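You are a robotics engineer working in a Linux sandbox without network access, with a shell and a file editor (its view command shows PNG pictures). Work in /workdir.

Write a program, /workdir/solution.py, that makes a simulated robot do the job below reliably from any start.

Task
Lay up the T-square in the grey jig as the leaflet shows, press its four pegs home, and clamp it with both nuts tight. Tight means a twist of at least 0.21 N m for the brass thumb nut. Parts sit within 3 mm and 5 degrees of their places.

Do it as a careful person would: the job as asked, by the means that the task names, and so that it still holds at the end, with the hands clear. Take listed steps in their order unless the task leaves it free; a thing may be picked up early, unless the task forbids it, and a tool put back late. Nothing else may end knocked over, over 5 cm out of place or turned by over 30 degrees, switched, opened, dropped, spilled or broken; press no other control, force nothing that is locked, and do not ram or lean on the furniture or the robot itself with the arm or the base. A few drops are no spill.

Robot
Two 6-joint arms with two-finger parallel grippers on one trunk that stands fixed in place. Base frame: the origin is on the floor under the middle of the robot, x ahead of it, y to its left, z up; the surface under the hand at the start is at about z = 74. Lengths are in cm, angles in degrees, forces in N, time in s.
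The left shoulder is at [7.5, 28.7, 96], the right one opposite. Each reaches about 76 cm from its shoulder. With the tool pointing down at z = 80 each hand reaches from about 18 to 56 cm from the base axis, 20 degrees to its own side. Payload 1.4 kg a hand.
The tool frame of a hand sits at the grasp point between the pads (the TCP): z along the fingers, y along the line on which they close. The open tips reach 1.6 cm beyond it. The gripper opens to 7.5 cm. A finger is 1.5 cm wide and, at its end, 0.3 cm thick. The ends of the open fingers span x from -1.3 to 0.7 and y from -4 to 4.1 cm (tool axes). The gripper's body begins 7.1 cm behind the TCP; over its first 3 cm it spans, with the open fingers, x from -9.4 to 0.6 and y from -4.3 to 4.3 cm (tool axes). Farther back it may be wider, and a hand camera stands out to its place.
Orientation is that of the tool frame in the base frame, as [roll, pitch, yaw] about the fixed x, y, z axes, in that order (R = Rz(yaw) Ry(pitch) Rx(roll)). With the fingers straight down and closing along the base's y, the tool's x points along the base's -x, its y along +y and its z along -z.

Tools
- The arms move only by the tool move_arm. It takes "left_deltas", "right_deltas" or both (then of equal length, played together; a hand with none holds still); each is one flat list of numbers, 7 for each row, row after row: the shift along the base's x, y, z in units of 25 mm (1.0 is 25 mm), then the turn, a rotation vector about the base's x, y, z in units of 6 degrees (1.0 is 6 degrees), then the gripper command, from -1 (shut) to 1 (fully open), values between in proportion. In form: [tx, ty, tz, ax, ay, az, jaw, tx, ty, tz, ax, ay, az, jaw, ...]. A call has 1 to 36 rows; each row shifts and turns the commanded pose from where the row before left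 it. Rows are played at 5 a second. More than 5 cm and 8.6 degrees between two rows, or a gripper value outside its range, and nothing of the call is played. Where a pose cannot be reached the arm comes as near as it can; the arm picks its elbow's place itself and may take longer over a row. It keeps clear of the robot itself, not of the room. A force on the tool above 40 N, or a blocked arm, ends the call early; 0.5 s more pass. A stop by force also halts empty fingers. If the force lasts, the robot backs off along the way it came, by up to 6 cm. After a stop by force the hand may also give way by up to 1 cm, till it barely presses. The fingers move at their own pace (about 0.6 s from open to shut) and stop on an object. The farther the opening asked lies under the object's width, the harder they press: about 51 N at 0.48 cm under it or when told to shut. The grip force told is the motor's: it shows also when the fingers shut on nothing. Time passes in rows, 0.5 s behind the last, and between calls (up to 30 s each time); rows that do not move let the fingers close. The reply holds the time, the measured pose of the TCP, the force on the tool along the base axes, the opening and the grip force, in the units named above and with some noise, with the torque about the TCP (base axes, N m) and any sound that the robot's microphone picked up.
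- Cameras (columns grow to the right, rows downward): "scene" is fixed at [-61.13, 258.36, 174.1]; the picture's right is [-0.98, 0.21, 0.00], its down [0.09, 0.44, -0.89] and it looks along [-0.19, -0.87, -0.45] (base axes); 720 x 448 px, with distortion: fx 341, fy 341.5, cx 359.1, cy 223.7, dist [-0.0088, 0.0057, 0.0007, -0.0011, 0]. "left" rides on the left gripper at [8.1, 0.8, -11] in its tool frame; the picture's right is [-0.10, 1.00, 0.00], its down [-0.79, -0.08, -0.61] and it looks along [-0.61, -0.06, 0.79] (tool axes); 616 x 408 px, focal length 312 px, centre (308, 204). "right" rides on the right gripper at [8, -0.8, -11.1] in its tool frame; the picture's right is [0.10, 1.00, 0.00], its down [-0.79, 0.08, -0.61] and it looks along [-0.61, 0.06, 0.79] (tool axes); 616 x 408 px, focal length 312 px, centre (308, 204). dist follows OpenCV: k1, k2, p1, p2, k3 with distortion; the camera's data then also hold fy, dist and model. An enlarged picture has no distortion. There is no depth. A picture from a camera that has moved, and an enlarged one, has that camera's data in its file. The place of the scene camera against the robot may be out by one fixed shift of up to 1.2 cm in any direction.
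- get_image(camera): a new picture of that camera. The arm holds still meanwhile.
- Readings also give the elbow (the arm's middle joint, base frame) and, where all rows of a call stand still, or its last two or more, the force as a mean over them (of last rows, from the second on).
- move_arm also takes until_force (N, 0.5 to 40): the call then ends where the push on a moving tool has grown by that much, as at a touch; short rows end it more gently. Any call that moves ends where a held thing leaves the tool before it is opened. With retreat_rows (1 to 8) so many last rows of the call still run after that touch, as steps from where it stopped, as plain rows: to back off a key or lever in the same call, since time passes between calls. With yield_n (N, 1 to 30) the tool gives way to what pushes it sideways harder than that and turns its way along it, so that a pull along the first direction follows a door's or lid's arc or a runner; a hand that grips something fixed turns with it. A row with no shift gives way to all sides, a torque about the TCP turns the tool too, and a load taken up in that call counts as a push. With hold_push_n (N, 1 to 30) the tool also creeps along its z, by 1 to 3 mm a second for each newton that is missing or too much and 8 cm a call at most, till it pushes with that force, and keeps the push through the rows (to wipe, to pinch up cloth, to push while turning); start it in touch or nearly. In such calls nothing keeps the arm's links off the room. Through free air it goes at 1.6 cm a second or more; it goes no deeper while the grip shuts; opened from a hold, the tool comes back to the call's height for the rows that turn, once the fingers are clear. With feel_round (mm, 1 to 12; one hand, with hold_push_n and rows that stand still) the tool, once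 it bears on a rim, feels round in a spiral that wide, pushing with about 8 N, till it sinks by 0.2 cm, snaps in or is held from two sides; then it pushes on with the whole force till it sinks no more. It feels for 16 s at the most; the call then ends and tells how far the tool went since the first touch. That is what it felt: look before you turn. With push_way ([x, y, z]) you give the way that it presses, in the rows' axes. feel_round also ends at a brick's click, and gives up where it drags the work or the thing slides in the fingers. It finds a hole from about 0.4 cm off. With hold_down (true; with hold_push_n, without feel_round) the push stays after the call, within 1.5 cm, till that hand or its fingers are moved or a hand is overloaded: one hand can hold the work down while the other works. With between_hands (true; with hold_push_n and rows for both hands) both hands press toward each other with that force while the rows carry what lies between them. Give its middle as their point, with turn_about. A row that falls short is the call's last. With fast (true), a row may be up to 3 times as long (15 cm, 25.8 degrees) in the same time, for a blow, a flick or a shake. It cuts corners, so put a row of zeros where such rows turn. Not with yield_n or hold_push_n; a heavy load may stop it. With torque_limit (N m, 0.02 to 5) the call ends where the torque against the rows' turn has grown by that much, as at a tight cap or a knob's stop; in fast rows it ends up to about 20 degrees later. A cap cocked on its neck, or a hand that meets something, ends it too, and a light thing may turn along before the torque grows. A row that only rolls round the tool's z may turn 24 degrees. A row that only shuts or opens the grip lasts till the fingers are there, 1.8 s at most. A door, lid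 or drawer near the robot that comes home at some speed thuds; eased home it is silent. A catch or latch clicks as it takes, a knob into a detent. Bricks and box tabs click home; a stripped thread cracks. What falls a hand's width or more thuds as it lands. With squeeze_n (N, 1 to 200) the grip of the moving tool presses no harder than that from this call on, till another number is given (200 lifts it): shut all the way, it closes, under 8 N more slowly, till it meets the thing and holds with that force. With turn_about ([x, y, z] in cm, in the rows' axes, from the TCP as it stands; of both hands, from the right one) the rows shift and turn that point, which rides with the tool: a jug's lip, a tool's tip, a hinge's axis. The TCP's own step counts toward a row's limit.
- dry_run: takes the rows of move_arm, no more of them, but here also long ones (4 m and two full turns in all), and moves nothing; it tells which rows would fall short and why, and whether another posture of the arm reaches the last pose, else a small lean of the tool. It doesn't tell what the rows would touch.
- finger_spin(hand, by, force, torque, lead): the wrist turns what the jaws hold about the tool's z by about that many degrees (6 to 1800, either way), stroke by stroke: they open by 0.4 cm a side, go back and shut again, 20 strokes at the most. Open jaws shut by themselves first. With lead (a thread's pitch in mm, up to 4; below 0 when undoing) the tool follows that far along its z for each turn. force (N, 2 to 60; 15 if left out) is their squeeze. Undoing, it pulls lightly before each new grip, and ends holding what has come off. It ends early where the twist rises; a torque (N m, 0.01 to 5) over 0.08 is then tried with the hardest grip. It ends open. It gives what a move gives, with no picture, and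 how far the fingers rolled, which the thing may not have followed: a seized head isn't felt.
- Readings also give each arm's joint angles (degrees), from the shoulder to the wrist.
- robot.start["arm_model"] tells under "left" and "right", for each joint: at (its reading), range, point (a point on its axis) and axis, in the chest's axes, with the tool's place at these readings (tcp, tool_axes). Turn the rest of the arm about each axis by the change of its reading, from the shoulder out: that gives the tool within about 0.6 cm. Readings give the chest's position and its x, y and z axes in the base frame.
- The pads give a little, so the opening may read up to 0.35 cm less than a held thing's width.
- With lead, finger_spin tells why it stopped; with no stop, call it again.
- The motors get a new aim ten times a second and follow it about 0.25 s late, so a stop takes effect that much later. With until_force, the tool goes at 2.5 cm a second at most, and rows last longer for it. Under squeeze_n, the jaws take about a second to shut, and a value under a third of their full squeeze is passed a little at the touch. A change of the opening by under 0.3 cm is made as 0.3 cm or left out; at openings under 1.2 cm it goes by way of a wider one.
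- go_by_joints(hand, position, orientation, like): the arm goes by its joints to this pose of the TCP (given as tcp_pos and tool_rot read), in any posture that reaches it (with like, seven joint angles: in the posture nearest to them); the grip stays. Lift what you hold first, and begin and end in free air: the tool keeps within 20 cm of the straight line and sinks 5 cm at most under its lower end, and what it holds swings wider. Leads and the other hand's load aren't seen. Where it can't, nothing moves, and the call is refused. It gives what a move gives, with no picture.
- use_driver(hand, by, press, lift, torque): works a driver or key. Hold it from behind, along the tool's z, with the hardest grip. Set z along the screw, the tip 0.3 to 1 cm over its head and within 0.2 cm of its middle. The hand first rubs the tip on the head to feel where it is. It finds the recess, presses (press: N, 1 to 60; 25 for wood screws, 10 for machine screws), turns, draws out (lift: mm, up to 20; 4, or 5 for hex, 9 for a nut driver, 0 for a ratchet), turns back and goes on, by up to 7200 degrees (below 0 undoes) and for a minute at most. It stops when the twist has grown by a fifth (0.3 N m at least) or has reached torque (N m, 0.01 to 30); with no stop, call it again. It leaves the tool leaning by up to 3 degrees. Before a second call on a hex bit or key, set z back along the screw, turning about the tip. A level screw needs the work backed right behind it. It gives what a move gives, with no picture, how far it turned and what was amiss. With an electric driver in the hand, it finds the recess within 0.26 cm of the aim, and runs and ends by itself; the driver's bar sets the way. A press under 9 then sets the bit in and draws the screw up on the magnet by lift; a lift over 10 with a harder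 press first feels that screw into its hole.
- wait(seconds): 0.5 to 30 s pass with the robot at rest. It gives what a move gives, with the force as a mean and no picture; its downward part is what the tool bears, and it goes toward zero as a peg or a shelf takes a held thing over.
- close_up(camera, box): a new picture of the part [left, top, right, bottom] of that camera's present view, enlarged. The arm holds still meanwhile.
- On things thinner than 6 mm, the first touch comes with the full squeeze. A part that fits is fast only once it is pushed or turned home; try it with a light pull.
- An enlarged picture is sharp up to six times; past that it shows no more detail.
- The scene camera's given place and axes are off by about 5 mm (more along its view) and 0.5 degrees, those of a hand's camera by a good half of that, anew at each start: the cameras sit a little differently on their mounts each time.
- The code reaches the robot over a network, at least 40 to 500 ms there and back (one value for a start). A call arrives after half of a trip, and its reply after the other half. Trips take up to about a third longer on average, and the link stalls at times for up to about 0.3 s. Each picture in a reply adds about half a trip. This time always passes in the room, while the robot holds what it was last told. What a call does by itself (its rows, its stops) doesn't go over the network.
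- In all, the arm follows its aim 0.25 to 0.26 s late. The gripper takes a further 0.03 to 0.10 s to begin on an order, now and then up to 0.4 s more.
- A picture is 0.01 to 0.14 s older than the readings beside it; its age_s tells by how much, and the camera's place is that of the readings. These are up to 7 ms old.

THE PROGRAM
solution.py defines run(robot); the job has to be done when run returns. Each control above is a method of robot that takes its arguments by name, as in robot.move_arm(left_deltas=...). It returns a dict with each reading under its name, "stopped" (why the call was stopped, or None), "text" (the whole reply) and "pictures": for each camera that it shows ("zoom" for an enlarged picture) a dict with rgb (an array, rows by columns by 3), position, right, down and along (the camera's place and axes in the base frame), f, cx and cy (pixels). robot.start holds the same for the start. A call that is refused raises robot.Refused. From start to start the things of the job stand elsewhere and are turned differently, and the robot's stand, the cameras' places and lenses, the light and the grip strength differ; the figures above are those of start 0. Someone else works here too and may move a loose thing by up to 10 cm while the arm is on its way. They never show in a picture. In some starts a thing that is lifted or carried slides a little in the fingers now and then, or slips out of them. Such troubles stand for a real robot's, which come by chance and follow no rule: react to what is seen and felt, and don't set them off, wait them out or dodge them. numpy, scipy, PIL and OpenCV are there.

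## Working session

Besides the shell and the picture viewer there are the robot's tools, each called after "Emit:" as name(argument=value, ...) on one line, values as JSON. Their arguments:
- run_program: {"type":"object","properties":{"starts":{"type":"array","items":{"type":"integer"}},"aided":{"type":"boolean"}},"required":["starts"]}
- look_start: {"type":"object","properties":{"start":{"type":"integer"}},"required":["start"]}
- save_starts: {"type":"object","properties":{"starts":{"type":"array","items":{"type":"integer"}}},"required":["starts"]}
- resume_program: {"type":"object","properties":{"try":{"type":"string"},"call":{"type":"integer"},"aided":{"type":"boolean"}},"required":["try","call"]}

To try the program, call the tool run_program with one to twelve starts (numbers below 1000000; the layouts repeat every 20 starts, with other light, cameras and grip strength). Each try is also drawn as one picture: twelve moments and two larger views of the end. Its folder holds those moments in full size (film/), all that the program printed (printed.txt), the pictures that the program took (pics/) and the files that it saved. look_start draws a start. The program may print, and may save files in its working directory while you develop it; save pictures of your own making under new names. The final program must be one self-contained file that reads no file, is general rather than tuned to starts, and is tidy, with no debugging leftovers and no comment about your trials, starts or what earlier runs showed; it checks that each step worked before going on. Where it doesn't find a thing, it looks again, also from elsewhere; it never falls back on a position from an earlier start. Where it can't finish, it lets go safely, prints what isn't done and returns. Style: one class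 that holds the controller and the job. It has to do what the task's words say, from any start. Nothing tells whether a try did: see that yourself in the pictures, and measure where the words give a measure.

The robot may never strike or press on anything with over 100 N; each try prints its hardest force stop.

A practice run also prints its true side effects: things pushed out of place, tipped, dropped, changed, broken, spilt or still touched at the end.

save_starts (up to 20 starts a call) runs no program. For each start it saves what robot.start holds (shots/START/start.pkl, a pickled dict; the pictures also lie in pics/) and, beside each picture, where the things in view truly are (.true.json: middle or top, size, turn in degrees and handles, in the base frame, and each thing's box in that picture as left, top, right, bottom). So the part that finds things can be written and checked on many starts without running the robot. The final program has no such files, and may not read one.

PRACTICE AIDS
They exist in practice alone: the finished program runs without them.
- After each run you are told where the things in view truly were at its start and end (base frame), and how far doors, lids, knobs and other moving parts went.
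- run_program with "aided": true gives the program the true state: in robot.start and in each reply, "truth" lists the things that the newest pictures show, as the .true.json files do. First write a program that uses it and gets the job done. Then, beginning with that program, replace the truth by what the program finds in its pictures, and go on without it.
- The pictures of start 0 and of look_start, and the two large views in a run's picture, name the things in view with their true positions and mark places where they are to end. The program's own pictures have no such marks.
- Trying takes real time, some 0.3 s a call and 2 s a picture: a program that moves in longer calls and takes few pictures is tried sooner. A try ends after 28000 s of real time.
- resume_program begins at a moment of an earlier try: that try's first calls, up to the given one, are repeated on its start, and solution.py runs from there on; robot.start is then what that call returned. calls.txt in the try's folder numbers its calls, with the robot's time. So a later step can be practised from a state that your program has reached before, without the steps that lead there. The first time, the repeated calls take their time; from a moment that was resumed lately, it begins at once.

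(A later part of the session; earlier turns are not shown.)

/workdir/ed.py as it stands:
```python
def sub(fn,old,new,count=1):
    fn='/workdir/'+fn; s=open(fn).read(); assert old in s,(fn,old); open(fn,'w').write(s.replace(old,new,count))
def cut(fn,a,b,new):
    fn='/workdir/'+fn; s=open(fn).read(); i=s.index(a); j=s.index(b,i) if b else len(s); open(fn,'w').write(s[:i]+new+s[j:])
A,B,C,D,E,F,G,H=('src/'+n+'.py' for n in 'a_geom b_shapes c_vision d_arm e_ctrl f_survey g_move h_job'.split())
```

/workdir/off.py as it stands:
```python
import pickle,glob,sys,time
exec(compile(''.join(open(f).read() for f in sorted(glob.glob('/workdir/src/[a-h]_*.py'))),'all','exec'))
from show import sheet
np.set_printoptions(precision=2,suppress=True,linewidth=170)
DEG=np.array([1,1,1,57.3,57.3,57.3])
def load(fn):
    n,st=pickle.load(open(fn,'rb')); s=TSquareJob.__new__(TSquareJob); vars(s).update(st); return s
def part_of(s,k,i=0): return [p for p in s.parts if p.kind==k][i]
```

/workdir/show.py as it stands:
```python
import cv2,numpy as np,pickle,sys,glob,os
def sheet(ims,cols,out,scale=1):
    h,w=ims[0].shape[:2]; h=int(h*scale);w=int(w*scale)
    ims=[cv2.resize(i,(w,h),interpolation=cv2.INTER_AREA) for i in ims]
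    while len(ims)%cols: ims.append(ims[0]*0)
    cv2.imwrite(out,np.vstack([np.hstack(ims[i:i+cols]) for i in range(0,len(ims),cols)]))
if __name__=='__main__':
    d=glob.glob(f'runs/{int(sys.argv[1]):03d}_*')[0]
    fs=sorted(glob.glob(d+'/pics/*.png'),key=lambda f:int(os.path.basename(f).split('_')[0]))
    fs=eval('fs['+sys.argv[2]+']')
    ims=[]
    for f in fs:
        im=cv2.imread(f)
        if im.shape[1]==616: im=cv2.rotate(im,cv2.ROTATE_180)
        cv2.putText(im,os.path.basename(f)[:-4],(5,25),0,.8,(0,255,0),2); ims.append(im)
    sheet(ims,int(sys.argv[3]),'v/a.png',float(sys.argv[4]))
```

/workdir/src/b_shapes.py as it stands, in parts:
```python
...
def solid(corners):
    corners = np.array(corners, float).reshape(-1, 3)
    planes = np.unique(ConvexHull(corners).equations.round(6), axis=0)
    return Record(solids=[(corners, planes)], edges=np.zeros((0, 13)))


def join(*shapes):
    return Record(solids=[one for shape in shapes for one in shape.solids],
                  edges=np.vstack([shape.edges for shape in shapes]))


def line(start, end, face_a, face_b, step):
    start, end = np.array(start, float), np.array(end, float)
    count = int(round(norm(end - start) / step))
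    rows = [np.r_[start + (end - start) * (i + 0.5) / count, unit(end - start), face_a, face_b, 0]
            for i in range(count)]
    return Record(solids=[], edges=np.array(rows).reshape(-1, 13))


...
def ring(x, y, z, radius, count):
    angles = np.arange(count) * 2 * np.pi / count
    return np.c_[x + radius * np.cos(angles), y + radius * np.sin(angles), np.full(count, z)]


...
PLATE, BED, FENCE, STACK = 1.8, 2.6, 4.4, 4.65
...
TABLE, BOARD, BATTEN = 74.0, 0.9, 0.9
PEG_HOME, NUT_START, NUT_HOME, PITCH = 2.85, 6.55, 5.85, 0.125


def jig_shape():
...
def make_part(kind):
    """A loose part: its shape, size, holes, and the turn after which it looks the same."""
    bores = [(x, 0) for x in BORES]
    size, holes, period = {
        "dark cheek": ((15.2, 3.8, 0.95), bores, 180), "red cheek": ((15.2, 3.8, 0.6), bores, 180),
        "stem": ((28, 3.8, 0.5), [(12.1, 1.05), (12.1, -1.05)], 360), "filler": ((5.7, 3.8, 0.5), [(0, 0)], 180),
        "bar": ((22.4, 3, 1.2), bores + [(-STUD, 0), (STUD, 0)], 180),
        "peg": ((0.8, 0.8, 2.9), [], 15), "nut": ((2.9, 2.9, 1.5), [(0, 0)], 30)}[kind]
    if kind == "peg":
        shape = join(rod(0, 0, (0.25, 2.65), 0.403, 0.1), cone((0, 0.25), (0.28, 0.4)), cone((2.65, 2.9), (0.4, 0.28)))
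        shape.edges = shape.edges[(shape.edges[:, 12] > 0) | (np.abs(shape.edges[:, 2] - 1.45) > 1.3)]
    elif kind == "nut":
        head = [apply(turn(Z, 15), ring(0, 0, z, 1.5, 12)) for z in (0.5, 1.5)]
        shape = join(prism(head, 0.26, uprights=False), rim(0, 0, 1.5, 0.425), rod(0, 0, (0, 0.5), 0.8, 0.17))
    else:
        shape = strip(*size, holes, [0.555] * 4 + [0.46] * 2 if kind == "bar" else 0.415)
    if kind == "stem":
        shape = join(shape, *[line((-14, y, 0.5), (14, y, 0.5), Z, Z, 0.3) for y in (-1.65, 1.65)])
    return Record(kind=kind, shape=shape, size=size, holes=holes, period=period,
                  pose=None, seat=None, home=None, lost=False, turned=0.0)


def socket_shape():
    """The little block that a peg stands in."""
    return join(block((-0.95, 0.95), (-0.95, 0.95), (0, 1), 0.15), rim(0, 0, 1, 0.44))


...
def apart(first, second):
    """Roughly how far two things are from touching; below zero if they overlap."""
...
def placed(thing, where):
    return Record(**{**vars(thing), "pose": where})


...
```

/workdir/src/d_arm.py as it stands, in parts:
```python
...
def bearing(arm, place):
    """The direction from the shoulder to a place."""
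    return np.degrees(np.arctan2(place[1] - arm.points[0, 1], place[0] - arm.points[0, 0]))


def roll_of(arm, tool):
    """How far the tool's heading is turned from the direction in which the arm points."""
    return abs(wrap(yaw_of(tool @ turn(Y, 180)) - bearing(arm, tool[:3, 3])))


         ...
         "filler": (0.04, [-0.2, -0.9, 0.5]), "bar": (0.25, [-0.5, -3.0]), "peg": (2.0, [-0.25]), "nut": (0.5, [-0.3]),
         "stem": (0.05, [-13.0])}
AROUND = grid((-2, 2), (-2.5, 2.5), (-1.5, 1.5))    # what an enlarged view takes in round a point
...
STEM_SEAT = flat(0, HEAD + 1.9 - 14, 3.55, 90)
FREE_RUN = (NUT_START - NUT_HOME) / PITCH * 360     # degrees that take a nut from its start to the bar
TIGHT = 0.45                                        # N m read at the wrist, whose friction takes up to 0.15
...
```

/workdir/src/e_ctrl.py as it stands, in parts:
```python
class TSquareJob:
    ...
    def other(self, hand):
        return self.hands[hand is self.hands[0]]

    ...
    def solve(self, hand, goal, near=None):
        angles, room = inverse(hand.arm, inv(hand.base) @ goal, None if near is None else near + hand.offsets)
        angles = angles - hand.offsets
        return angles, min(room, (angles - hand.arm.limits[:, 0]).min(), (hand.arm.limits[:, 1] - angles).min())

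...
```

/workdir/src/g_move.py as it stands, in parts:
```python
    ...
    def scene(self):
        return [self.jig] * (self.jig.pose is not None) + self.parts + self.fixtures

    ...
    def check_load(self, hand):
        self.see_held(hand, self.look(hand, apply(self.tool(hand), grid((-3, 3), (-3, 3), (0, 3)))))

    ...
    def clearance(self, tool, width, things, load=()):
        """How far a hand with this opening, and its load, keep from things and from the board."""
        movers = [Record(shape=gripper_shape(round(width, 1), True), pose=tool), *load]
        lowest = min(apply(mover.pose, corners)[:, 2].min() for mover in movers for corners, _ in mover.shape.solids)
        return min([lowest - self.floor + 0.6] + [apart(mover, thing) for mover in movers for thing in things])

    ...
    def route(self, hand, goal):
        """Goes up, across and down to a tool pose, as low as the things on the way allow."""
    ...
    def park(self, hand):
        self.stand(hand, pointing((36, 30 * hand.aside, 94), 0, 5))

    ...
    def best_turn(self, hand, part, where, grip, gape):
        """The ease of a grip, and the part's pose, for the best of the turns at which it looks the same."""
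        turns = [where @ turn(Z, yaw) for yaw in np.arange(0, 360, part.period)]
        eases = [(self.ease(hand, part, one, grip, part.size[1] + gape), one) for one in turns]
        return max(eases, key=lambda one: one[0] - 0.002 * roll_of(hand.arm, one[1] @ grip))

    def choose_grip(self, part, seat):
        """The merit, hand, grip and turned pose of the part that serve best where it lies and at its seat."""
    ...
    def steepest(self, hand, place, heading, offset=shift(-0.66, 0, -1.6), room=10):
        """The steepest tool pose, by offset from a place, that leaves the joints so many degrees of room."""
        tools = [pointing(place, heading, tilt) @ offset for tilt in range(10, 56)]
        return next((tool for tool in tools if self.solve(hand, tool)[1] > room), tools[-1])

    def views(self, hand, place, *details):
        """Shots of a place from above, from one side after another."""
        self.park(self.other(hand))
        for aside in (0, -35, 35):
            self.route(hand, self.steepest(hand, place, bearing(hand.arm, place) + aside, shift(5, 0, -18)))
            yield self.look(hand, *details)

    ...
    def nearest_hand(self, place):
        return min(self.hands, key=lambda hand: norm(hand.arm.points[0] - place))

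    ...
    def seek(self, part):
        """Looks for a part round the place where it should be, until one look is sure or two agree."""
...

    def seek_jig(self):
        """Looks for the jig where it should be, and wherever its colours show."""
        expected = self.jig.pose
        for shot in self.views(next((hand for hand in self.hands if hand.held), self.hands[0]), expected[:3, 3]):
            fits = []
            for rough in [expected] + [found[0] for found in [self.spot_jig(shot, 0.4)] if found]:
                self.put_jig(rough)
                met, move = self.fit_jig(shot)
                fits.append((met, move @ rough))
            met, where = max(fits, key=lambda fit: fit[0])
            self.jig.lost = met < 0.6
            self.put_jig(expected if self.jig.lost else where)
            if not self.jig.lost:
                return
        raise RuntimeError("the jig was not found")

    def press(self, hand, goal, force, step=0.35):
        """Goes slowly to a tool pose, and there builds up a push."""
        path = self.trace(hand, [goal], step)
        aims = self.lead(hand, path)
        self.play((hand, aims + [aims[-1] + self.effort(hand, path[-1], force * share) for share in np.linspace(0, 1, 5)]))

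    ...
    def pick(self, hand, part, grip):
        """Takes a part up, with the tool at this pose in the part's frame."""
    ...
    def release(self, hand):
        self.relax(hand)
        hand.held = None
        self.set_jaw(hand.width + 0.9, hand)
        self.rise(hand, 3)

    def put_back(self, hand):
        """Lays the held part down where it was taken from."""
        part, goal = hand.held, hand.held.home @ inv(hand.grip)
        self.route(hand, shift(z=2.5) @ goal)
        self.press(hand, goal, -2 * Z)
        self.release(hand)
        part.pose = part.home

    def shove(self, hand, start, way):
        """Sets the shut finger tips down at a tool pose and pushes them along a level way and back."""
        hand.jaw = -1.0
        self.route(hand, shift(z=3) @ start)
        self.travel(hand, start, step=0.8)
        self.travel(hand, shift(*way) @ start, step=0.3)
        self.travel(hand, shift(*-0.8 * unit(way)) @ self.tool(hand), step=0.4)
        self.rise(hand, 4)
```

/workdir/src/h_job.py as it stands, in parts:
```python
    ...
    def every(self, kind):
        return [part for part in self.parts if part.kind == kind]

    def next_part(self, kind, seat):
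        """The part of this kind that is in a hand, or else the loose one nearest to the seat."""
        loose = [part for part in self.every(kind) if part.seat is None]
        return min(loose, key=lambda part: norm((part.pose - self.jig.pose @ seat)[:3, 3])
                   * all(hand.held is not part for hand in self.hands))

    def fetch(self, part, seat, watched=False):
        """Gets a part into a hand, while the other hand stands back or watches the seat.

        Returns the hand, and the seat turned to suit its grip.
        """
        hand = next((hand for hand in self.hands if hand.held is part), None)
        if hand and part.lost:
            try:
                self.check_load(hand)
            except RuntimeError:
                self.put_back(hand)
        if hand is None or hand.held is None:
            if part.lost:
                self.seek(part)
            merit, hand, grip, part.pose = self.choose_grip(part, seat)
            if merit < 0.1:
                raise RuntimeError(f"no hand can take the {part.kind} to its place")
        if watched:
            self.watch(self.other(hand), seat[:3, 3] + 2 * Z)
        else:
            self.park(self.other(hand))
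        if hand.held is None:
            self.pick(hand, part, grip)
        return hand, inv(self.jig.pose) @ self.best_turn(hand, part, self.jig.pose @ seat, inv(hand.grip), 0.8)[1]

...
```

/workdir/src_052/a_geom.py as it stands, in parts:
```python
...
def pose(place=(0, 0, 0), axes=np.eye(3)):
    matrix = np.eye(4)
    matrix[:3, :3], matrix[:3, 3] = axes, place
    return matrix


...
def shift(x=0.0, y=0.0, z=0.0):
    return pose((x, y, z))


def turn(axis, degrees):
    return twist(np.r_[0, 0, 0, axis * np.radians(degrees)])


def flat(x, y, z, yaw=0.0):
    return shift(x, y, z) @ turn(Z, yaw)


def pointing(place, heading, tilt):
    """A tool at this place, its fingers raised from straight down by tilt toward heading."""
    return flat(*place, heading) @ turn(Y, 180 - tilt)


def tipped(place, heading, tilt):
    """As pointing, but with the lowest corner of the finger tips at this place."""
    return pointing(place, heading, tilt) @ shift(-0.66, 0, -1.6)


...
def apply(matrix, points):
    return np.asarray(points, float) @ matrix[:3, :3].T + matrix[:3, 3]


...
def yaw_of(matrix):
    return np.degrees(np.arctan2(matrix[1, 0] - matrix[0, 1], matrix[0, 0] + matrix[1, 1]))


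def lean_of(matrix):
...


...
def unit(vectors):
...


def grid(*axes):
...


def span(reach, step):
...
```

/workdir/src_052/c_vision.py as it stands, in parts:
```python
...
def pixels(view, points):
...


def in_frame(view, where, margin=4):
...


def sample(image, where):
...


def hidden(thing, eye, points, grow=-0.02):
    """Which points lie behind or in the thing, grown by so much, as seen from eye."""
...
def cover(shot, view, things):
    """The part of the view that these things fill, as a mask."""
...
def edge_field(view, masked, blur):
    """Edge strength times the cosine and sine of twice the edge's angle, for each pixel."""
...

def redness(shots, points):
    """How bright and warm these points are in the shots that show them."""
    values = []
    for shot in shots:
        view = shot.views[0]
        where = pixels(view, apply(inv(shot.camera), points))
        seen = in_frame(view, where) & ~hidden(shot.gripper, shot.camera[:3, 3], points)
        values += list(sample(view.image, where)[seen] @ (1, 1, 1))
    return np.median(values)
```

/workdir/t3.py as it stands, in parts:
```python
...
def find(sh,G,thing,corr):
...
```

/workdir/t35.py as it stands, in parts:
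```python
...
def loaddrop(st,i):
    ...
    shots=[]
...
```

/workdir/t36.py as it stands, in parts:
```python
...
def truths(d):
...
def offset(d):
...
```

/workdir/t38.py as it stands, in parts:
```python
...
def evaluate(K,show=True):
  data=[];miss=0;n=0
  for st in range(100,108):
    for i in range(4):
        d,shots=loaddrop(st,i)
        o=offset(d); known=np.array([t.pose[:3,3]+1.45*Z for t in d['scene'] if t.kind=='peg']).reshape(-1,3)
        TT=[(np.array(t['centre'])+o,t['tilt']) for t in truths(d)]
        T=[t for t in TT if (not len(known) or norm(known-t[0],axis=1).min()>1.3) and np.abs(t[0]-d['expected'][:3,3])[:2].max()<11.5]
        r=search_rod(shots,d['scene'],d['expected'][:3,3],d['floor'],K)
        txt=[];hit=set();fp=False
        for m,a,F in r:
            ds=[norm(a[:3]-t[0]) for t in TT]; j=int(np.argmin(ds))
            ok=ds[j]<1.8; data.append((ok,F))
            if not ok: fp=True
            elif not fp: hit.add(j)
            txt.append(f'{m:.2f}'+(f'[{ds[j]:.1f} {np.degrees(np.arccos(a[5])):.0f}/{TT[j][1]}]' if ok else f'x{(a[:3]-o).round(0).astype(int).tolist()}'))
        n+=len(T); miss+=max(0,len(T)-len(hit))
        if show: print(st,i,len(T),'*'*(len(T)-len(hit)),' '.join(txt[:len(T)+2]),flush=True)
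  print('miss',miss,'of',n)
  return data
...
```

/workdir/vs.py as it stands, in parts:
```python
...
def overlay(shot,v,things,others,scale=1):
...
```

```bash
cd /workdir && cat > t39.py <<'E'
from off import *
s=load('runs/052_start46/ck_12.pkl'); R=s.hands[1]
for t in s.parts:
    for k,v in vars(make_part(t.kind)).items():
        if not hasattr(t,k): setattr(t,k,v)
peg=[p for p in s.every('peg') if p.seat is None][0]
print(s.jig.pose[:3,3],yaw_of(s.jig.pose),R.arm.limits)
def ease(hand,where,grip,op):
    tool=where@grip
    a,room=s.solve(hand,tool)
    cl=s.clearance(tool,op,[t for t in s.scene() if t is not peg]) if room>0 else 0
    return room,a[2],cl,roll_of(hand.arm,tool)
for hand in s.hands[1:]:
  for x,y in ((8,-12),(8,-4),(-8,-12),(-8,-4),(-8,2),(7,3)):
    spot=s.jig.pose@shift(x,y,PLATE); b=bearing(hand.arm,spot[:3,3])
    print(hand.side,(x,y),spot[:3,3],round(b))
    for name,tilt in (('lie',-45),('up',-45),('lie-',45),('up+',45)):
        out=[]
        for h in range(-135,136,15):
            if tilt<0: grip=tipped((-.35,0,2.1),0,tilt); lie=turn(Y,-90)
            else: grip=pointing((.35,0,2.1),0,tilt)@shift(.6,0,-1.6); lie=turn(Y,90)
            w=flat(*spot[:3,3],b+h)
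            if name[:3]=='lie': w=w@shift(z=.4)@lie@shift(z=-1.45)
            r,e,c,ro=ease(hand,w,grip,2.2); out.append(f'{r:3.0f}/{e:<2.0f}/{c:3.1f}' if r>3 else '    -    ')
        print('  ',name.ljust(4),' '.join(out))
E
python t39.py
```

```text
[44.6  -7.77 75.23] -11.465752102618312 [[-148.  173.]
 [ -88.  118.]
 [  18.  175.]
 [ -88.   88.]
 [   2.  178.]
 [-118.  118.]]
right (8, -12) [ 50.03 -21.15  76.85] 11
   lie      -         -         -      10/68/-0.2  30/86/-0.2  45/101/-0.2  52/113/0.0  53/121/0.0  48/126/0.0  46/128/0.0  48/126/0.0  53/121/0.1  52/113/0.1  46/101/0.1  31/86/0.0  10/68/0.0     -         -         -    
   up       -      14/104/1.2  36/82/1.2  16/56/1.2     -         -         -         -         -         -         -         -         -         -         -      16/56/-0.9  36/83/-0.9  15/104/-0.8     -    
   lie-     -      15/104/0.1  36/82/0.0  17/55/0.0     -         -         -         -         -         -         -         -         -         -         -      17/55/-1.7  37/82/-1.7  15/104/-1.7     -    
   up+      -         -         -      10/67/0.9  31/86/0.9  45/101/1.0  52/112/1.2  53/121/1.2  49/125/1.2  47/127/1.2  49/125/1.2  53/121/1.2  52/112/1.2  46/101/1.2  31/86/1.2  11/67/1.2     -         -         -    
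right (8, -4) [ 51.62 -13.31  77.02] 20
   lie      -         -         -      11/48/-0.7  32/72/-0.2  45/90/0.0  52/102/0.0  62/111/0.0  58/116/0.0  56/118/-0.1  58/116/-0.1  63/111/0.1  53/102/0.1  46/90/0.1  32/72/0.0  12/48/0.0     -         -         -    
   up       -      12/93/1.2  33/69/1.2     -         -         -         -         -         -         -         -         -         -         -         -         -      34/69/-0.8  13/93/-0.8     -    
   lie-     -      12/93/0.1  34/69/0.0     -         -         -         -         -         -         -         -         -         -         -         -         -      34/69/-1.6  13/93/-1.5     -    
   up+      -         -         -      11/47/0.1  32/72/0.7  45/89/1.0  52/102/1.2  62/110/1.2  59/115/1.2  57/117/1.0  59/115/1.0  63/110/1.2  53/102/1.2  46/89/1.2  33/72/1.2  11/47/1.2     -         -         -    
right (-8, -12) [ 34.35 -17.97  76.71] 23
   lie      -         -         -         -      22/125/0.0  37/137/0.0  27/147/0.0  19/155/0.0  14/160/0.0  12/162/0.0  14/160/0.1  19/155/0.1  27/147/0.1  37/137/0.0  22/125/0.0   3/114/0.0     -         -         -    
   up     7/150/1.2  30/135/1.2  45/120/1.2  36/105/1.1  21/90/-0.5  10/77/-0.6     -         -         -         -         -         -         -      10/77/0.8  21/90/0.7  36/105/0.7  44/120/1.2  30/135/1.2   8/150/1.2
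   lie-   8/150/0.1  30/135/0.0  45/119/0.0  37/104/0.0  23/90/-0.8  11/76/-1.0     -         -         -         -         -         -         -      11/76/-0.3  23/90/-0.3  37/104/0.0  44/120/0.0  31/135/0.0   8/150/0.0
   up+      -         -         -         -      22/125/1.2  38/136/1.2  27/146/1.2  20/154/1.2  15/159/1.2  13/161/1.2  15/159/1.2  20/154/1.2  27/146/1.2  38/136/1.2  23/125/1.2   4/113/1.2     -         -         -    
right (-8, -4) [ 35.94 -10.13  76.88] 34
   lie      -         -         -       6/100/0.0  26/113/0.0  44/125/0.0  38/136/0.0  30/143/0.0  26/148/0.0  24/150/0.1  26/148/0.1  30/144/0.1  38/136/0.1  45/125/0.0  26/113/0.0   7/100/-0.3     -         -         -    
   up       -      23/125/-0.4  43/108/-0.7  30/91/-1.0  13/73/-1.0     -         -         -         -         -         -         -         -         -      13/73/0.8  30/91/1.2  43/108/1.2  23/125/1.2     -    
   lie-     -      23/125/-0.8  43/108/-1.4  32/90/-1.8  14/72/-1.8     -         -         -         -         -         -         -         -         -      14/72/-0.3  32/90/0.0  43/108/0.0  24/125/0.0     -    
   up+      -         -         -       6/99/1.2  26/112/1.2  44/125/1.2  39/135/1.2  31/143/1.2  26/147/1.2  25/149/1.2  26/147/1.2  31/143/1.2  39/135/1.2  45/125/1.2  27/112/1.2   7/99/0.8     -         -         -    
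right (-8, 2) [37.13 -4.25 77.  ] 40
   lie      -         -         -       8/85/0.0  28/100/0.0  45/114/0.0  49/125/0.0  41/133/0.0  36/137/0.0  35/139/0.1  36/137/0.1  41/133/0.1  49/125/0.0  45/114/-0.1  29/100/0.0   9/85/0.0     -         -         -    
   up       -      18/115/-0.6  39/96/-0.7  24/76/-0.7     -         -         -         -         -         -         -         -         -         -         -      24/76/1.2  40/96/1.2  19/115/1.2     -    
   lie-     -      18/115/-1.4  39/96/-1.5  25/75/-1.5   4/50/-1.1     -         -         -         -         -         -         -         -         -       4/50/-0.9  25/75/0.0  40/96/0.0  19/115/0.0     -    
   up+      -         -         -       8/85/1.2  28/100/1.2  45/113/1.2  50/124/1.2  42/132/1.2  37/137/1.2  36/138/1.2  37/137/1.2  42/132/1.2  50/124/1.2  45/113/1.0  29/100/1.0   9/85/1.2     -         -         -    
right (7, 3) [52.03 -6.26 77.15] 27
   lie      -         -         -         -      32/57/-0.6  46/78/-0.6  52/92/0.0  62/101/0.0  67/107/0.0  66/108/0.0  67/107/0.1  63/101/0.0  53/92/0.1  46/78/0.0  32/57/0.0     -         -         -         -    
   up       -      10/83/1.1  29/53/1.0     -         -         -         -         -         -         -         -         -         -         -         -         -      29/53/-1.3  11/83/-1.1     -    
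   lie-     -      10/83/0.0  30/53/0.0     -         -         -         -         -         -         -         -         -         -         -         -         -      30/53/-2.0  11/83/-2.0     -    
   up+      -         -         -         -      30/56/0.4  46/77/0.5  53/91/1.2  62/101/1.2  68/106/1.2  66/108/1.2  68/106/1.2  63/101/1.2  53/91/1.2  46/77/1.2  30/56/1.2     -         -         -         -    
```

```bash
cd /workdir && cp -r src src_ctx9a && python - <<'E'
from ed import *
sub(B,'''def line(start, end, face_a, face_b, step):''','''def moved(shape, matrix):
    edges = shape.edges.copy()
    edges[:, :12] = (edges[:, :12].reshape(-1, 3) @ matrix[:3, :3].T).reshape(-1, 12)
    edges[:, :3] += matrix[:3, 3]
    return Record(solids=join(*[solid(apply(matrix, corners)) for corners, _ in shape.solids]).solids, edges=edges)


def line(start, end, face_a, face_b, step):''')
sub(B,'''PEG_HOME, NUT_START, NUT_HOME, PITCH = 2.85, 6.55, 5.85, 0.125
''','''PEG_HOME, NUT_START, NUT_HOME, PITCH = 2.85, 6.55, 5.85, 0.125
ON_END = shift(1.45, 0, 0.4) @ turn(Y, -90)     # a peg's frame within that of a fallen peg
''')
sub(B,'''        "peg": ((0.8, 0.8, 2.9), [], 15), "nut": ((2.9, 2.9, 1.5), [(0, 0)], 30)}[kind]
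''','''        "peg": ((0.8, 0.8, 2.9), [], 15), "fallen peg": ((2.9, 0.8, 0.8), [], 180),
        "nut": ((2.9, 2.9, 1.5), [(0, 0)], 30)}[kind]
''')
sub(B,'''    elif kind == "nut":
''','''    elif kind == "fallen peg":
        shape = moved(make_part("peg").shape, ON_END)
    elif kind == "nut":
''')
sub(B,'''def socket_shape():''','''def recast(peg, kind, where):
    """Makes a peg a standing or a fallen one, at this pose."""
    vars(peg).update(vars(make_part(kind)), pose=where)


def socket_shape():''')
sub(C,'''def redness(shots, points):''','''def rod_merit(shot, image, middles, axis):
    """How much rods with these middles look like a peg: a short warm stripe between two edges.

    Also returns whether the shot shows them.
    """
    aside = unit(np.cross(axis, shot.camera[:3, 3] - middles))
    middle, ahead, beside = (pixels(shot.views[0], apply(inv(shot.camera), middles + step)) for step in (0, axis, aside))
    along, across = ahead - middle, beside - middle

    def at(lengths, width):
        return np.array([sample(image, middle + length * along + width * across).T for length in lengths])

    beyond = 1.45 + 0.5 * norm(across, axis=1, keepdims=True) / (norm(along, axis=1, keepdims=True) + 1e-6)
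    inside, ends, sides = at(span(1, 1), 0), at((beyond, -beyond), 0), np.array([at(span(1, 1), w) for w in (0.75, -0.75)])
    edges = np.array([at((-0.9, -0.3, 0.3, 0.9), width).mean(0) for width in (0.4, -0.4)])
    edges = ((edges[:, 2] - 1j * edges[:, 3]) * (unit(along) @ (1, 1j)) ** 2).real
    warmth = inside[:, 1].mean(0)
    merit = (0.7 * np.tanh((warmth - sides[:, :, 1].mean(1).max(0)) / 0.08) + 0.4 * np.tanh((warmth - ends[:, 1].max(0)) / 0.08)
             + 0.25 * np.tanh((inside - sides.mean(0))[:, 0].max(0) / 0.15) + 1.2 * edges.min(0) + 0.3 * edges.max(0))
    return merit, inside[:, 4].min(0) * in_frame(shot.views[0], middle, 12)


def search_stray_peg(shots, screens, places):
    """The merit, middle, yaw and lean of the likeliest peg that stands, leans or lies on a square of places."""
    images, finds, side = [], [], int(round(len(places) ** 0.5))
    for shot in shots:
        view, masked = shot.views[0], cover(shot, shot.views[0], [shot.gripper] + screens)
        layers = cv2.GaussianBlur(view.image[..., :2], (0, 0), 0.8), edge_field(view, masked, 1.0), ~masked
        images.append(np.dstack(layers).astype(np.float32))
    for yaw, lean in [(0, 0), *grid(np.arange(0, 360, 45), [45]), *grid(np.arange(0, 180, 12), [90])]:
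        axis = apply(turn(Z, yaw) @ turn(Y, lean), Z)
        middles, total, weights = places + (0.4 + 1.05 * axis[2] + 0.3 * (lean == 45)) * Z, 0, 1
        for shot, image in zip(shots, images):
            merit, seen = rod_merit(shot, image, middles, axis)
            nearby = cv2.dilate((merit * seen).reshape(side, side), np.ones((3, 3))).ravel()
            total, weights = total + 0.3 * merit * seen + 0.7 * nearby, weights + seen
        merit = total / weights - 0.15 * (lean == 45)
        finds.append((merit.max(), middles[merit.argmax()], yaw, lean))
    return max(finds, key=lambda find: find[0])


def redness(shots, points):''')
sub(E,'''         "stem": (0.05, [-13.0])}''','''         "stem": (0.05, [-13.0]), "fallen peg": (0.03, [-0.1, -0.7, 0.5])}''')
sub(E,'''FREE_RUN =''','''FREE_SPOT = flat(8, -11.5, PLATE, 35)               # on the jig's plate, where a fallen peg can be stood up
FREE_RUN =''')
sub(G,'''    def seek_jig(self):''','''    def seek_peg(self, peg):
        """Looks for a peg round the place where it should be, on top of whatever is there."""
        middle = peg.pose[:3, 3]
        others = [part for part in self.parts if part is not peg]
        screens = [part for part in others if part.seat is None or part.kind == "peg"]
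        places = grid(*(centre + span(12, 0.3) for centre in middle[:2]), [self.floor])
        for _ in range(25):
            places[:, 2] += 0.2 * np.any([hidden(thing, middle + 1e4 * Z, places + 0.1 * Z) for thing in [self.jig] + others], 0)
        shots = list(self.views(self.nearest_hand(middle), np.r_[middle[:2], self.floor]))
        merit, middle, yaw, lean = search_stray_peg(shots, screens, places)
        if merit < 0.75:
            raise RuntimeError("the peg was not found")
        if lean:
            recast(peg, "fallen peg", flat(*middle, yaw) @ turn(Y, lean - 90) @ shift(z=-0.4))
        else:
            recast(peg, "peg", shift(*middle - 1.45 * Z))

    def seek_jig(self):''')
sub(H,'''if part.kind == kind]''','''if part.kind.endswith(kind)]''')
sub(H,'''        """The part of this kind that is in a hand, or else the loose one nearest to the seat."""''','''        """The part of this kind that is in a hand or astray, or else the loose one nearest to the seat."""''')
sub(H,'''                   * all(hand.held is not part for hand in self.hands))
''','''                   * (part.kind == kind and not part.lost and all(hand.held is not part for hand in self.hands)))

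    def nudge(self, peg):
        """Pushes a peg that no grip can take toward the side where there is most room."""
        middle, others = apply(peg.pose, 0.4 * Z) - 0.2 * Z, [thing for thing in self.scene() if thing is not peg]
        hand, choices = self.nearest_hand(middle), []
        for way, aside in itertools.product(ring(0, 0, 0, 1, 12), (-40, 0, 40)):
            start = self.steepest(hand, middle - 2 * way + 0.2 * Z, bearing(hand.arm, middle) + aside, room=15)
            room = [self.clearance(shift(*far * way) @ start, 0, others) for far in (0, 2, 4)]
            room += [apart(placed(peg, shift(*2 * way + 0.4 * Z) @ peg.pose), thing) for thing in others]
            choices.append((min(room) + 0.2 * norm(np.cross(way, peg.pose[:3, 0])), shift(z=-0.2) @ start, 4.5 * way))
        self.park(self.other(hand))
        peg.lost = True
        self.shove(hand, *max(choices, key=lambda choice: choice[0])[1:])

    def stand_up(self, peg):
        """Lays a fallen peg on the jig's plate, takes it again aslant, and sets it on end there."""
        merit, hand, grip, peg.pose = self.choose_grip(peg, shift(z=0.5) @ FREE_SPOT)
        if merit < 0.1 or lean_of(peg.pose) > 20:
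            return self.nudge(peg)
        self.park(self.other(hand))
        self.pick(hand, peg, grip)
        self.put_down(hand, self.jig.pose @ FREE_SPOT)
        hand, grip = self.nearest_hand(peg.pose[:3, 3]), tipped((-0.6, 0, 0.03), 0, 45)
        peg.pose = self.jig.pose @ FREE_SPOT
        self.park(self.other(hand))
        self.pick(hand, peg, grip)
        hand.grip = hand.grip @ ON_END
        recast(peg, "peg", peg.pose @ ON_END)
        self.put_down(hand, self.jig.pose @ FREE_SPOT)

    def make_ready(self, part):
        """Finds a part that is astray, and stands a fallen peg up."""
        for _ in range(4):
            if part.lost:
                (self.seek_peg if part.kind.endswith("peg") else self.seek)(part)
            if part.kind != "fallen peg":
                return
            self.stand_up(part)
        raise RuntimeError("the fallen peg cannot be gripped")
''')
sub(H,'''        if hand and part.lost:
            try:
                self.check_load(hand)
            except RuntimeError:
                self.put_back(hand)
        if hand is None or hand.held is None:
            if part.lost:
                self.seek(part)
''','''        if hand and part.lost:
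            with contextlib.suppress(RuntimeError):
                self.check_load(hand)
        if hand and (part.lost or part.kind == "fallen peg"):
            self.put_back(hand)
        if hand is None or hand.held is None:
            self.make_ready(part)
''')
cut(G,'    def put_back(self, hand):','    def shove(','''    def put_down(self, hand, where):
        """Lays the held part down at a pose, or turned from it as suits the grip."""
        part = hand.held
        part.home = self.best_turn(hand, part, shift(z=0.5) @ where, inv(hand.grip), 0.8)[1]
        goal = shift(z=-0.5) @ part.home @ inv(hand.grip)
        self.route(hand, shift(z=2.5) @ goal)
        self.press(hand, goal, -2 * Z)
        self.release(hand)
        part.pose = goal @ hand.grip

    def put_back(self, hand):
        """Lays the held part down where it was taken from; a peg, on a free spot of the jig."""
        self.put_down(hand, self.jig.pose @ FREE_SPOT if hand.held.kind.endswith("peg") else hand.held.home)

''')
sub(G,'''        part.home = self.best_turn(hand, part, shift(z=0.5) @ where, inv(hand.grip), 0.8)[1]
        goal = shift(z=-0.5) @ part.home @ inv(hand.grip)
''','''        goal = shift(z=-0.5) @ self.best_turn(hand, part, shift(z=0.5) @ where, inv(hand.grip), 0.8)[1] @ inv(hand.grip)
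''')
sub(H,'''        self.put_down(hand, self.jig.pose @ FREE_SPOT)
        hand, grip''','''        self.put_back(hand)
        hand, grip''')
sub(H,'''        self.put_down(hand, self.jig.pose @ FREE_SPOT)

''','''        self.put_back(hand)

''')
cut(G,'    def put_down(self, hand, where):','    def shove(','''    def put_back(self, hand):
        """Lays the held part down where it was taken from; a peg, on the free spot of the jig."""
        part = hand.held
        above = shift(z=0.5) @ (self.jig.pose @ FREE_SPOT if part.kind.endswith("peg") else part.home)
        goal = shift(z=-0.5) @ self.best_turn(hand, part, above, inv(hand.grip), 0.8)[1] @ inv(hand.grip)
        self.route(hand, shift(z=2.5) @ goal)
        self.press(hand, goal, -2 * Z)
        self.release(hand)
        part.pose = goal @ hand.grip

''')
E
cat > t40.py <<'E'
from t36 import *
miss=0
for st in range(100,108):
    for i in range(4):
        d,shots=loaddrop(st,i); o=offset(d); TT=[(np.array(t['centre'])+o,t['tilt']) for t in truths(d)]
        middle=d['expected'][:3,3]; sc=[t for t in d['scene'] if t.kind!='socket']
        places = grid(*(centre + span(12, 0.3) for centre in middle[:2]), [d['floor']])
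        for _ in range(25): places[:, 2] += 0.2 * np.any([hidden(thing, middle + 1e4 * Z, places + 0.1 * Z) for thing in sc], 0)
        t0=time.time(); m,c,yaw,lean=search_stray_peg(shots,sc[1:],places)
        ds=[norm(c-t[0]) for t in TT]; j=int(np.argmin(ds)); print(st,i,f'{m:.2f} {ds[j]:.1f} {lean}/{TT[j][1]}',(c-o).round(0) if ds[j]>1.7 else '',f'{time.time()-t0:.1f}s',end=' | ')
    print()
E
python t40.py
```

```text
100 0 1.26 0.5 0/0  0.4s | 100 1 1.28 0.5 0/0  0.4s | 100 2 1.40 0.3 90/90  0.4s | 100 3 1.39 0.1 90/90  0.4s | 
101 0 1.03 0.6 0/0  0.4s | 101 1 1.96 14.9 90/0 [ 45. -17.  79.] 0.4s | 101 2 1.16 0.5 0/0  0.4s | 101 3 1.44 0.4 90/90  0.4s | 
102 0 1.38 1.7 90/90 [ 61. -13.  75.] 0.4s | 102 1 1.27 1.4 90/90  0.4s | 102 2 1.31 0.9 0/0  0.4s | 102 3 1.50 0.3 90/90  0.4s | 
103 0 1.18 0.3 0/0  0.4s | 103 1 1.47 1.7 90/90 [ 64. -32.  75.] 0.4s | 103 2 1.31 13.5 90/0 [ 69. -15.  75.] 0.4s | 103 3 0.92 14.8 90/0 [ 45. -18.  79.] 0.4s | 
104 0 1.41 0.6 90/90  0.4s | 104 1 1.47 0.9 90/57  0.4s | 104 2 1.51 0.3 90/90  0.3s | 104 3 1.46 0.6 90/90  0.3s | 
105 0 1.19 0.4 90/90  0.3s | 105 1 1.55 0.6 90/90  0.3s | 105 2 1.31 0.5 90/90  0.3s | 105 3 1.80 2.0 90/90 [ 64. -35.  75.] 0.3s | 
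106 0 1.80 2.0 90/0 [ 57. -33.  75.] 0.3s | 106 1 1.53 1.1 90/90  0.3s | 106 2 1.32 1.0 90/90  0.4s | 106 3 1.46 0.3 90/90  0.3s | 
107 0 1.49 0.9 90/90  0.3s | 107 1 1.38 1.0 90/90  0.3s | 107 2 1.41 0.8 90/90  0.4s | 107 3 1.33 0.5 0/0  0.4s | Traceback (most recent call last):
  File "<stdin>", line 71, in <module>
  File "/workdir/ed.py", line 2, in sub
    fn='/workdir/'+fn; s=open(fn).read(); assert old in s,(fn,old); open(fn,'w').write(s.replace(old,new,count))
                                                 ^^^^^^^^
AssertionError: ('/workdir/src/e_ctrl.py', '         "stem": (0.05, [-13.0])}')
```

```bash
cd /workdir && grep -n "GRIPS =" -A3 src/*.py | cut -c1-200; cat > t41.py <<'E'
from t36 import *
ims=[]
for st,i in ((103,2),(106,0),(105,3),(102,0)):
        d,shots=loaddrop(st,i); o=offset(d)
        middle=d['expected'][:3,3]; sc=[t for t in d['scene'] if t.kind!='socket']
        places = grid(*(centre + span(12, 0.3) for centre in middle[:2]), [d['floor']])
        for _ in range(25): places[:, 2] += 0.2 * np.any([hidden(thing, middle + 1e4 * Z, places + 0.1 * Z) for thing in sc], 0)
        m,c,yaw,lean=search_stray_peg(shots,sc[1:],places)
        p=make_part('fallen peg'); p.pose=flat(*c, yaw) @ turn(Y, lean - 90) @ shift(z=-0.4)
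        for s in shots: ims.append(overlay(s,s.views[0],[p]+[t for t in d['scene'] if t.kind=='socket'],[],1))
sheet(ims,3,'v/a.png',1)
E
python t41.py
```

```text
src/d_arm.py:82:GRIPS = {"dark cheek": (0.15, [-3.5, 2.5, -4.2, 3.2]), "red cheek": (0.04, [-3.0, 2.2, -3.8, 3.0]),
src/d_arm.py-83-         "filler": (0.04, [-0.2, -0.9, 0.5]), "bar": (0.25, [-0.5, -3.0]), "peg": (2.0, [-0.25]), "nut": (0.5, [-0.3]),
src/d_arm.py-84-         "stem": (0.05, [-13.0])}
src/d_arm.py-85-AROUND = grid((-2, 2), (-2.5, 2.5), (-1.5, 1.5))    # what an enlarged view takes in round a point
```

View /workdir/v/a.png

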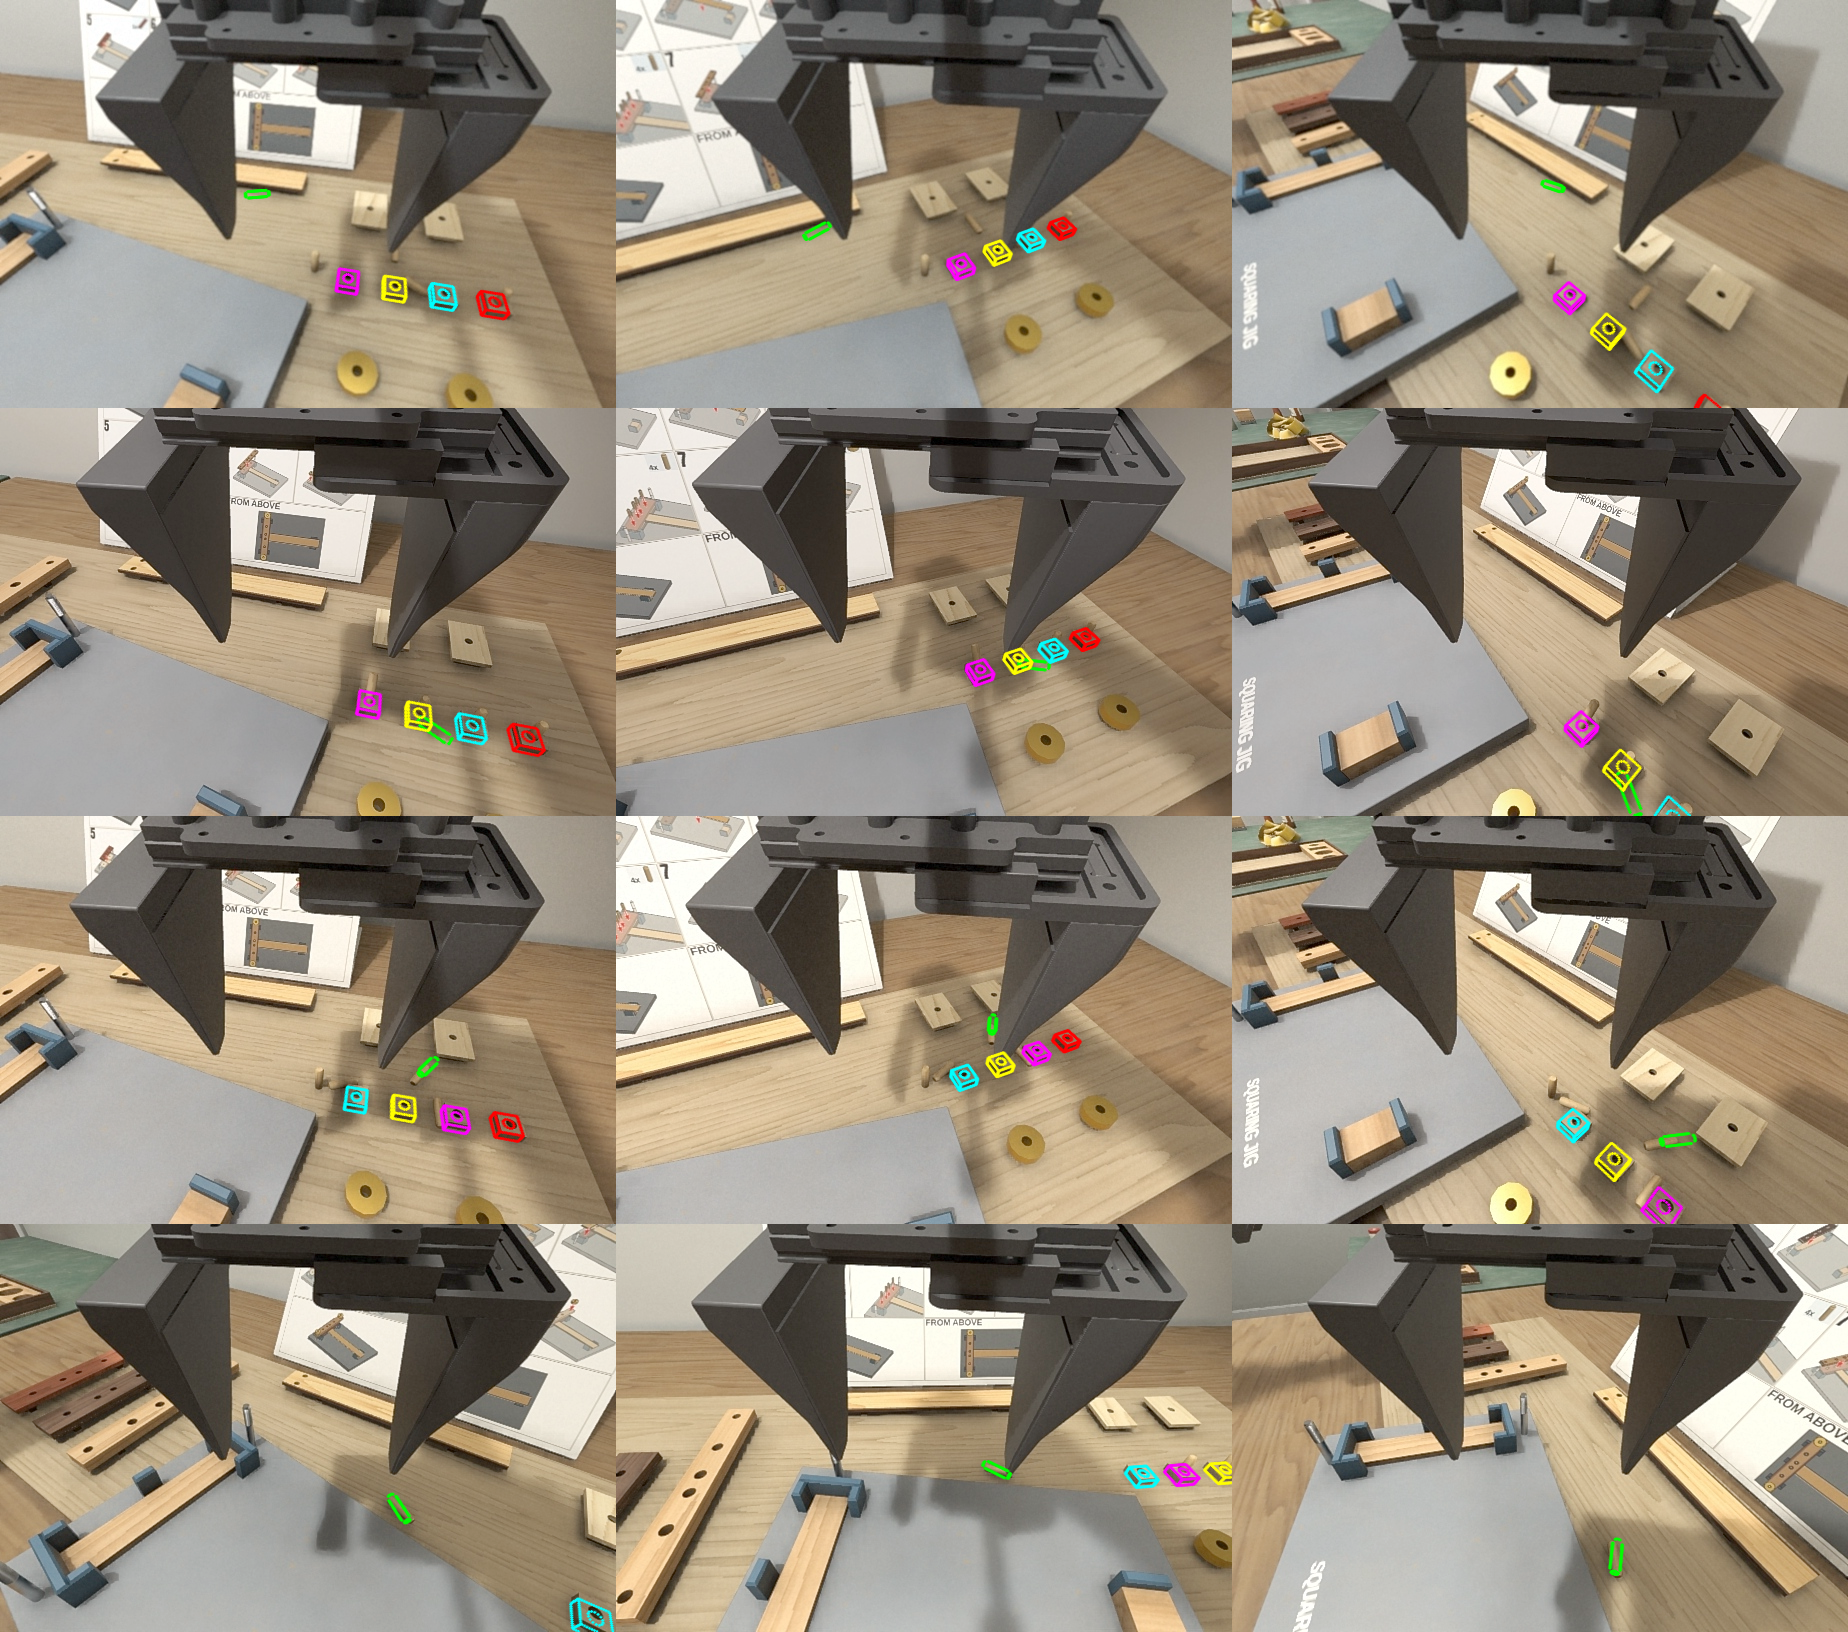

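```bash
cd /workdir && python - <<'E'
from ed import *
sub(C,'''            total, weights = total + 0.3 * merit * seen + 0.7 * nearby, weights + seen''','''            total, weights = total + (0.3 * merit + 0.7 * nearby) * seen, weights + seen''')
sub(D,'''         "stem": (0.05, [-13.0])}''','''         "stem": (0.05, [-13.0]), "fallen peg": (0.03, [-0.1, -0.7, 0.5])}''')
sub(D,'''FREE_RUN =''','''FREE_SPOT = flat(8, -11.5, PLATE, 35)               # on the jig's plate, where a fallen peg can be stood up
FREE_RUN =''')
sub(G,'''    def seek_jig(self):''','''    def seek_peg(self, peg):
        """Looks for a peg round the place where it should be, on top of whatever is there."""
        middle = peg.pose[:3, 3]
        others = [part for part in self.parts if part is not peg]
        screens = [part for part in others if part.seat is None or part.kind == "peg"]
        places = grid(*(centre + span(12, 0.3) for centre in middle[:2]), [self.floor])
        for _ in range(25):
            places[:, 2] += 0.2 * np.any([hidden(thing, middle + 1e4 * Z, places + 0.1 * Z) for thing in [self.jig] + others], 0)
        shots = list(self.views(self.nearest_hand(middle), np.r_[middle[:2], self.floor]))
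        merit, middle, yaw, lean = search_stray_peg(shots, screens, places)
        if merit < 0.75:
            raise RuntimeError("the peg was not found")
        if lean:
            recast(peg, "fallen peg", flat(*middle, yaw) @ turn(Y, lean - 90) @ shift(z=-0.4))
        else:
            recast(peg, "peg", shift(*middle - 1.45 * Z))

    def seek_jig(self):''')
sub(H,'''if part.kind == kind]''','''if part.kind.endswith(kind)]''')
sub(H,'''        """The part of this kind that is in a hand, or else the loose one nearest to the seat."""''','''        """The part of this kind that is in a hand or astray, or else the loose one nearest to the seat."""''')
sub(H,'''                   * all(hand.held is not part for hand in self.hands))
''','''                   * (part.kind == kind and not part.lost and all(hand.held is not part for hand in self.hands)))

    def nudge(self, peg):
        """Pushes a peg that no grip can take toward the side where there is most room."""
        middle, others = apply(peg.pose, 0.4 * Z) - 0.2 * Z, [thing for thing in self.scene() if thing is not peg]
        hand, choices = self.nearest_hand(middle), []
        for way, aside in itertools.product(ring(0, 0, 0, 1, 12), (-40, 0, 40)):
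            start = self.steepest(hand, middle - 2 * way + 0.2 * Z, bearing(hand.arm, middle) + aside, room=15)
            room = [self.clearance(shift(*far * way) @ start, 0, others) for far in (0, 2, 4)]
            room += [apart(placed(peg, shift(*2 * way + 0.4 * Z) @ peg.pose), thing) for thing in others]
            choices.append((min(room) + 0.2 * norm(np.cross(way, peg.pose[:3, 0])), shift(z=-0.2) @ start, 4.5 * way))
        self.park(self.other(hand))
        peg.lost = True
        self.shove(hand, *max(choices, key=lambda choice: choice[0])[1:])

    def stand_up(self, peg):
        """Lays a fallen peg on the jig's plate, takes it again aslant, and sets it on end there."""
        merit, hand, grip, peg.pose = self.choose_grip(peg, shift(z=0.5) @ FREE_SPOT)
        if merit < 0.1 or lean_of(peg.pose) > 20:
            return self.nudge(peg)
        self.park(self.other(hand))
        self.pick(hand, peg, grip)
        self.put_back(hand)
        peg.pose = self.jig.pose @ FREE_SPOT
        hand = self.nearest_hand(peg.pose[:3, 3])
        self.park(self.other(hand))
        self.pick(hand, peg, tipped((-0.6, 0, 0.03), 0, 45))
        hand.grip = hand.grip @ ON_END
        recast(peg, "peg", peg.pose @ ON_END)
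        self.put_back(hand)

    def make_ready(self, part):
        """Finds a part that is astray, and stands a fallen peg up."""
        for _ in range(4):
            if part.lost:
                (self.seek_peg if part.kind.endswith("peg") else self.seek)(part)
            if part.kind != "fallen peg":
                return
            self.stand_up(part)
        raise RuntimeError("the fallen peg cannot be gripped")
''')
sub(H,'''        if hand and part.lost:
            try:
                self.check_load(hand)
            except RuntimeError:
                self.put_back(hand)
        if hand is None or hand.held is None:
            if part.lost:
                self.seek(part)
''','''        if hand and part.lost:
            with contextlib.suppress(RuntimeError):
                self.check_load(hand)
        if hand and (part.lost or part.kind == "fallen peg"):
            self.put_back(hand)
        if hand is None or hand.held is None:
            self.make_ready(part)
''')
cut(G,'    def put_back(self, hand):','    def shove(','''    def put_back(self, hand):
        """Lays the held part down where it was taken from; a peg, on the free spot of the jig."""
        part = hand.held
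        above = shift(z=0.5) @ (self.jig.pose @ FREE_SPOT if part.kind.endswith("peg") else part.home)
        goal = shift(z=-0.5) @ self.best_turn(hand, part, above, inv(hand.grip), 0.8)[1] @ inv(hand.grip)
        self.route(hand, shift(z=2.5) @ goal)
        self.press(hand, goal, -2 * Z)
        self.release(hand)
        part.pose = goal @ hand.grip

''')
E
python t40.py
```

```text
100 0 1.07 0.5 0/0  0.4s | 100 1 1.28 0.5 0/0  0.4s | 100 2 1.31 0.6 0/0  0.3s | 100 3 1.39 0.1 90/90  0.3s | 
101 0 1.03 0.6 0/0  0.4s | 101 1 1.25 0.4 90/90  0.4s | 101 2 1.16 0.5 0/0  0.3s | 101 3 1.30 0.6 90/90  0.3s | 
102 0 1.16 1.7 90/90 [ 61. -13.  75.] 0.4s | 102 1 1.27 1.4 90/90  0.4s | 102 2 1.31 0.9 0/0  0.3s | 102 3 1.26 1.3 90/90  0.4s | 
103 0 1.11 0.6 0/0  0.4s | 103 1 1.31 0.5 90/90  0.4s | 103 2 1.20 0.5 90/90  0.4s | 103 3 0.85 0.3 0/0  0.4s | 
104 0 1.32 0.7 90/90  0.4s | 104 1 1.24 0.6 90/90  0.4s | 104 2 1.51 0.3 90/90  0.4s | 104 3 1.23 0.7 90/90  0.4s | 
105 0 1.19 0.4 90/90  0.4s | 105 1 1.29 0.2 90/90  0.4s | 105 2 1.19 0.5 90/90  0.4s | 105 3 1.32 0.5 90/90  0.4s | 
106 0 1.07 1.4 0/30  0.4s | 106 1 1.33 1.1 90/90  0.4s | 106 2 1.32 1.0 90/90  0.4s | 106 3 1.46 0.3 90/90  0.4s | 
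107 0 1.17 0.9 90/90  0.4s | 107 1 1.26 1.0 90/90  0.4s | 107 2 1.41 0.8 90/90  0.4s | 107 3 1.33 0.5 0/0  0.4s | 
```

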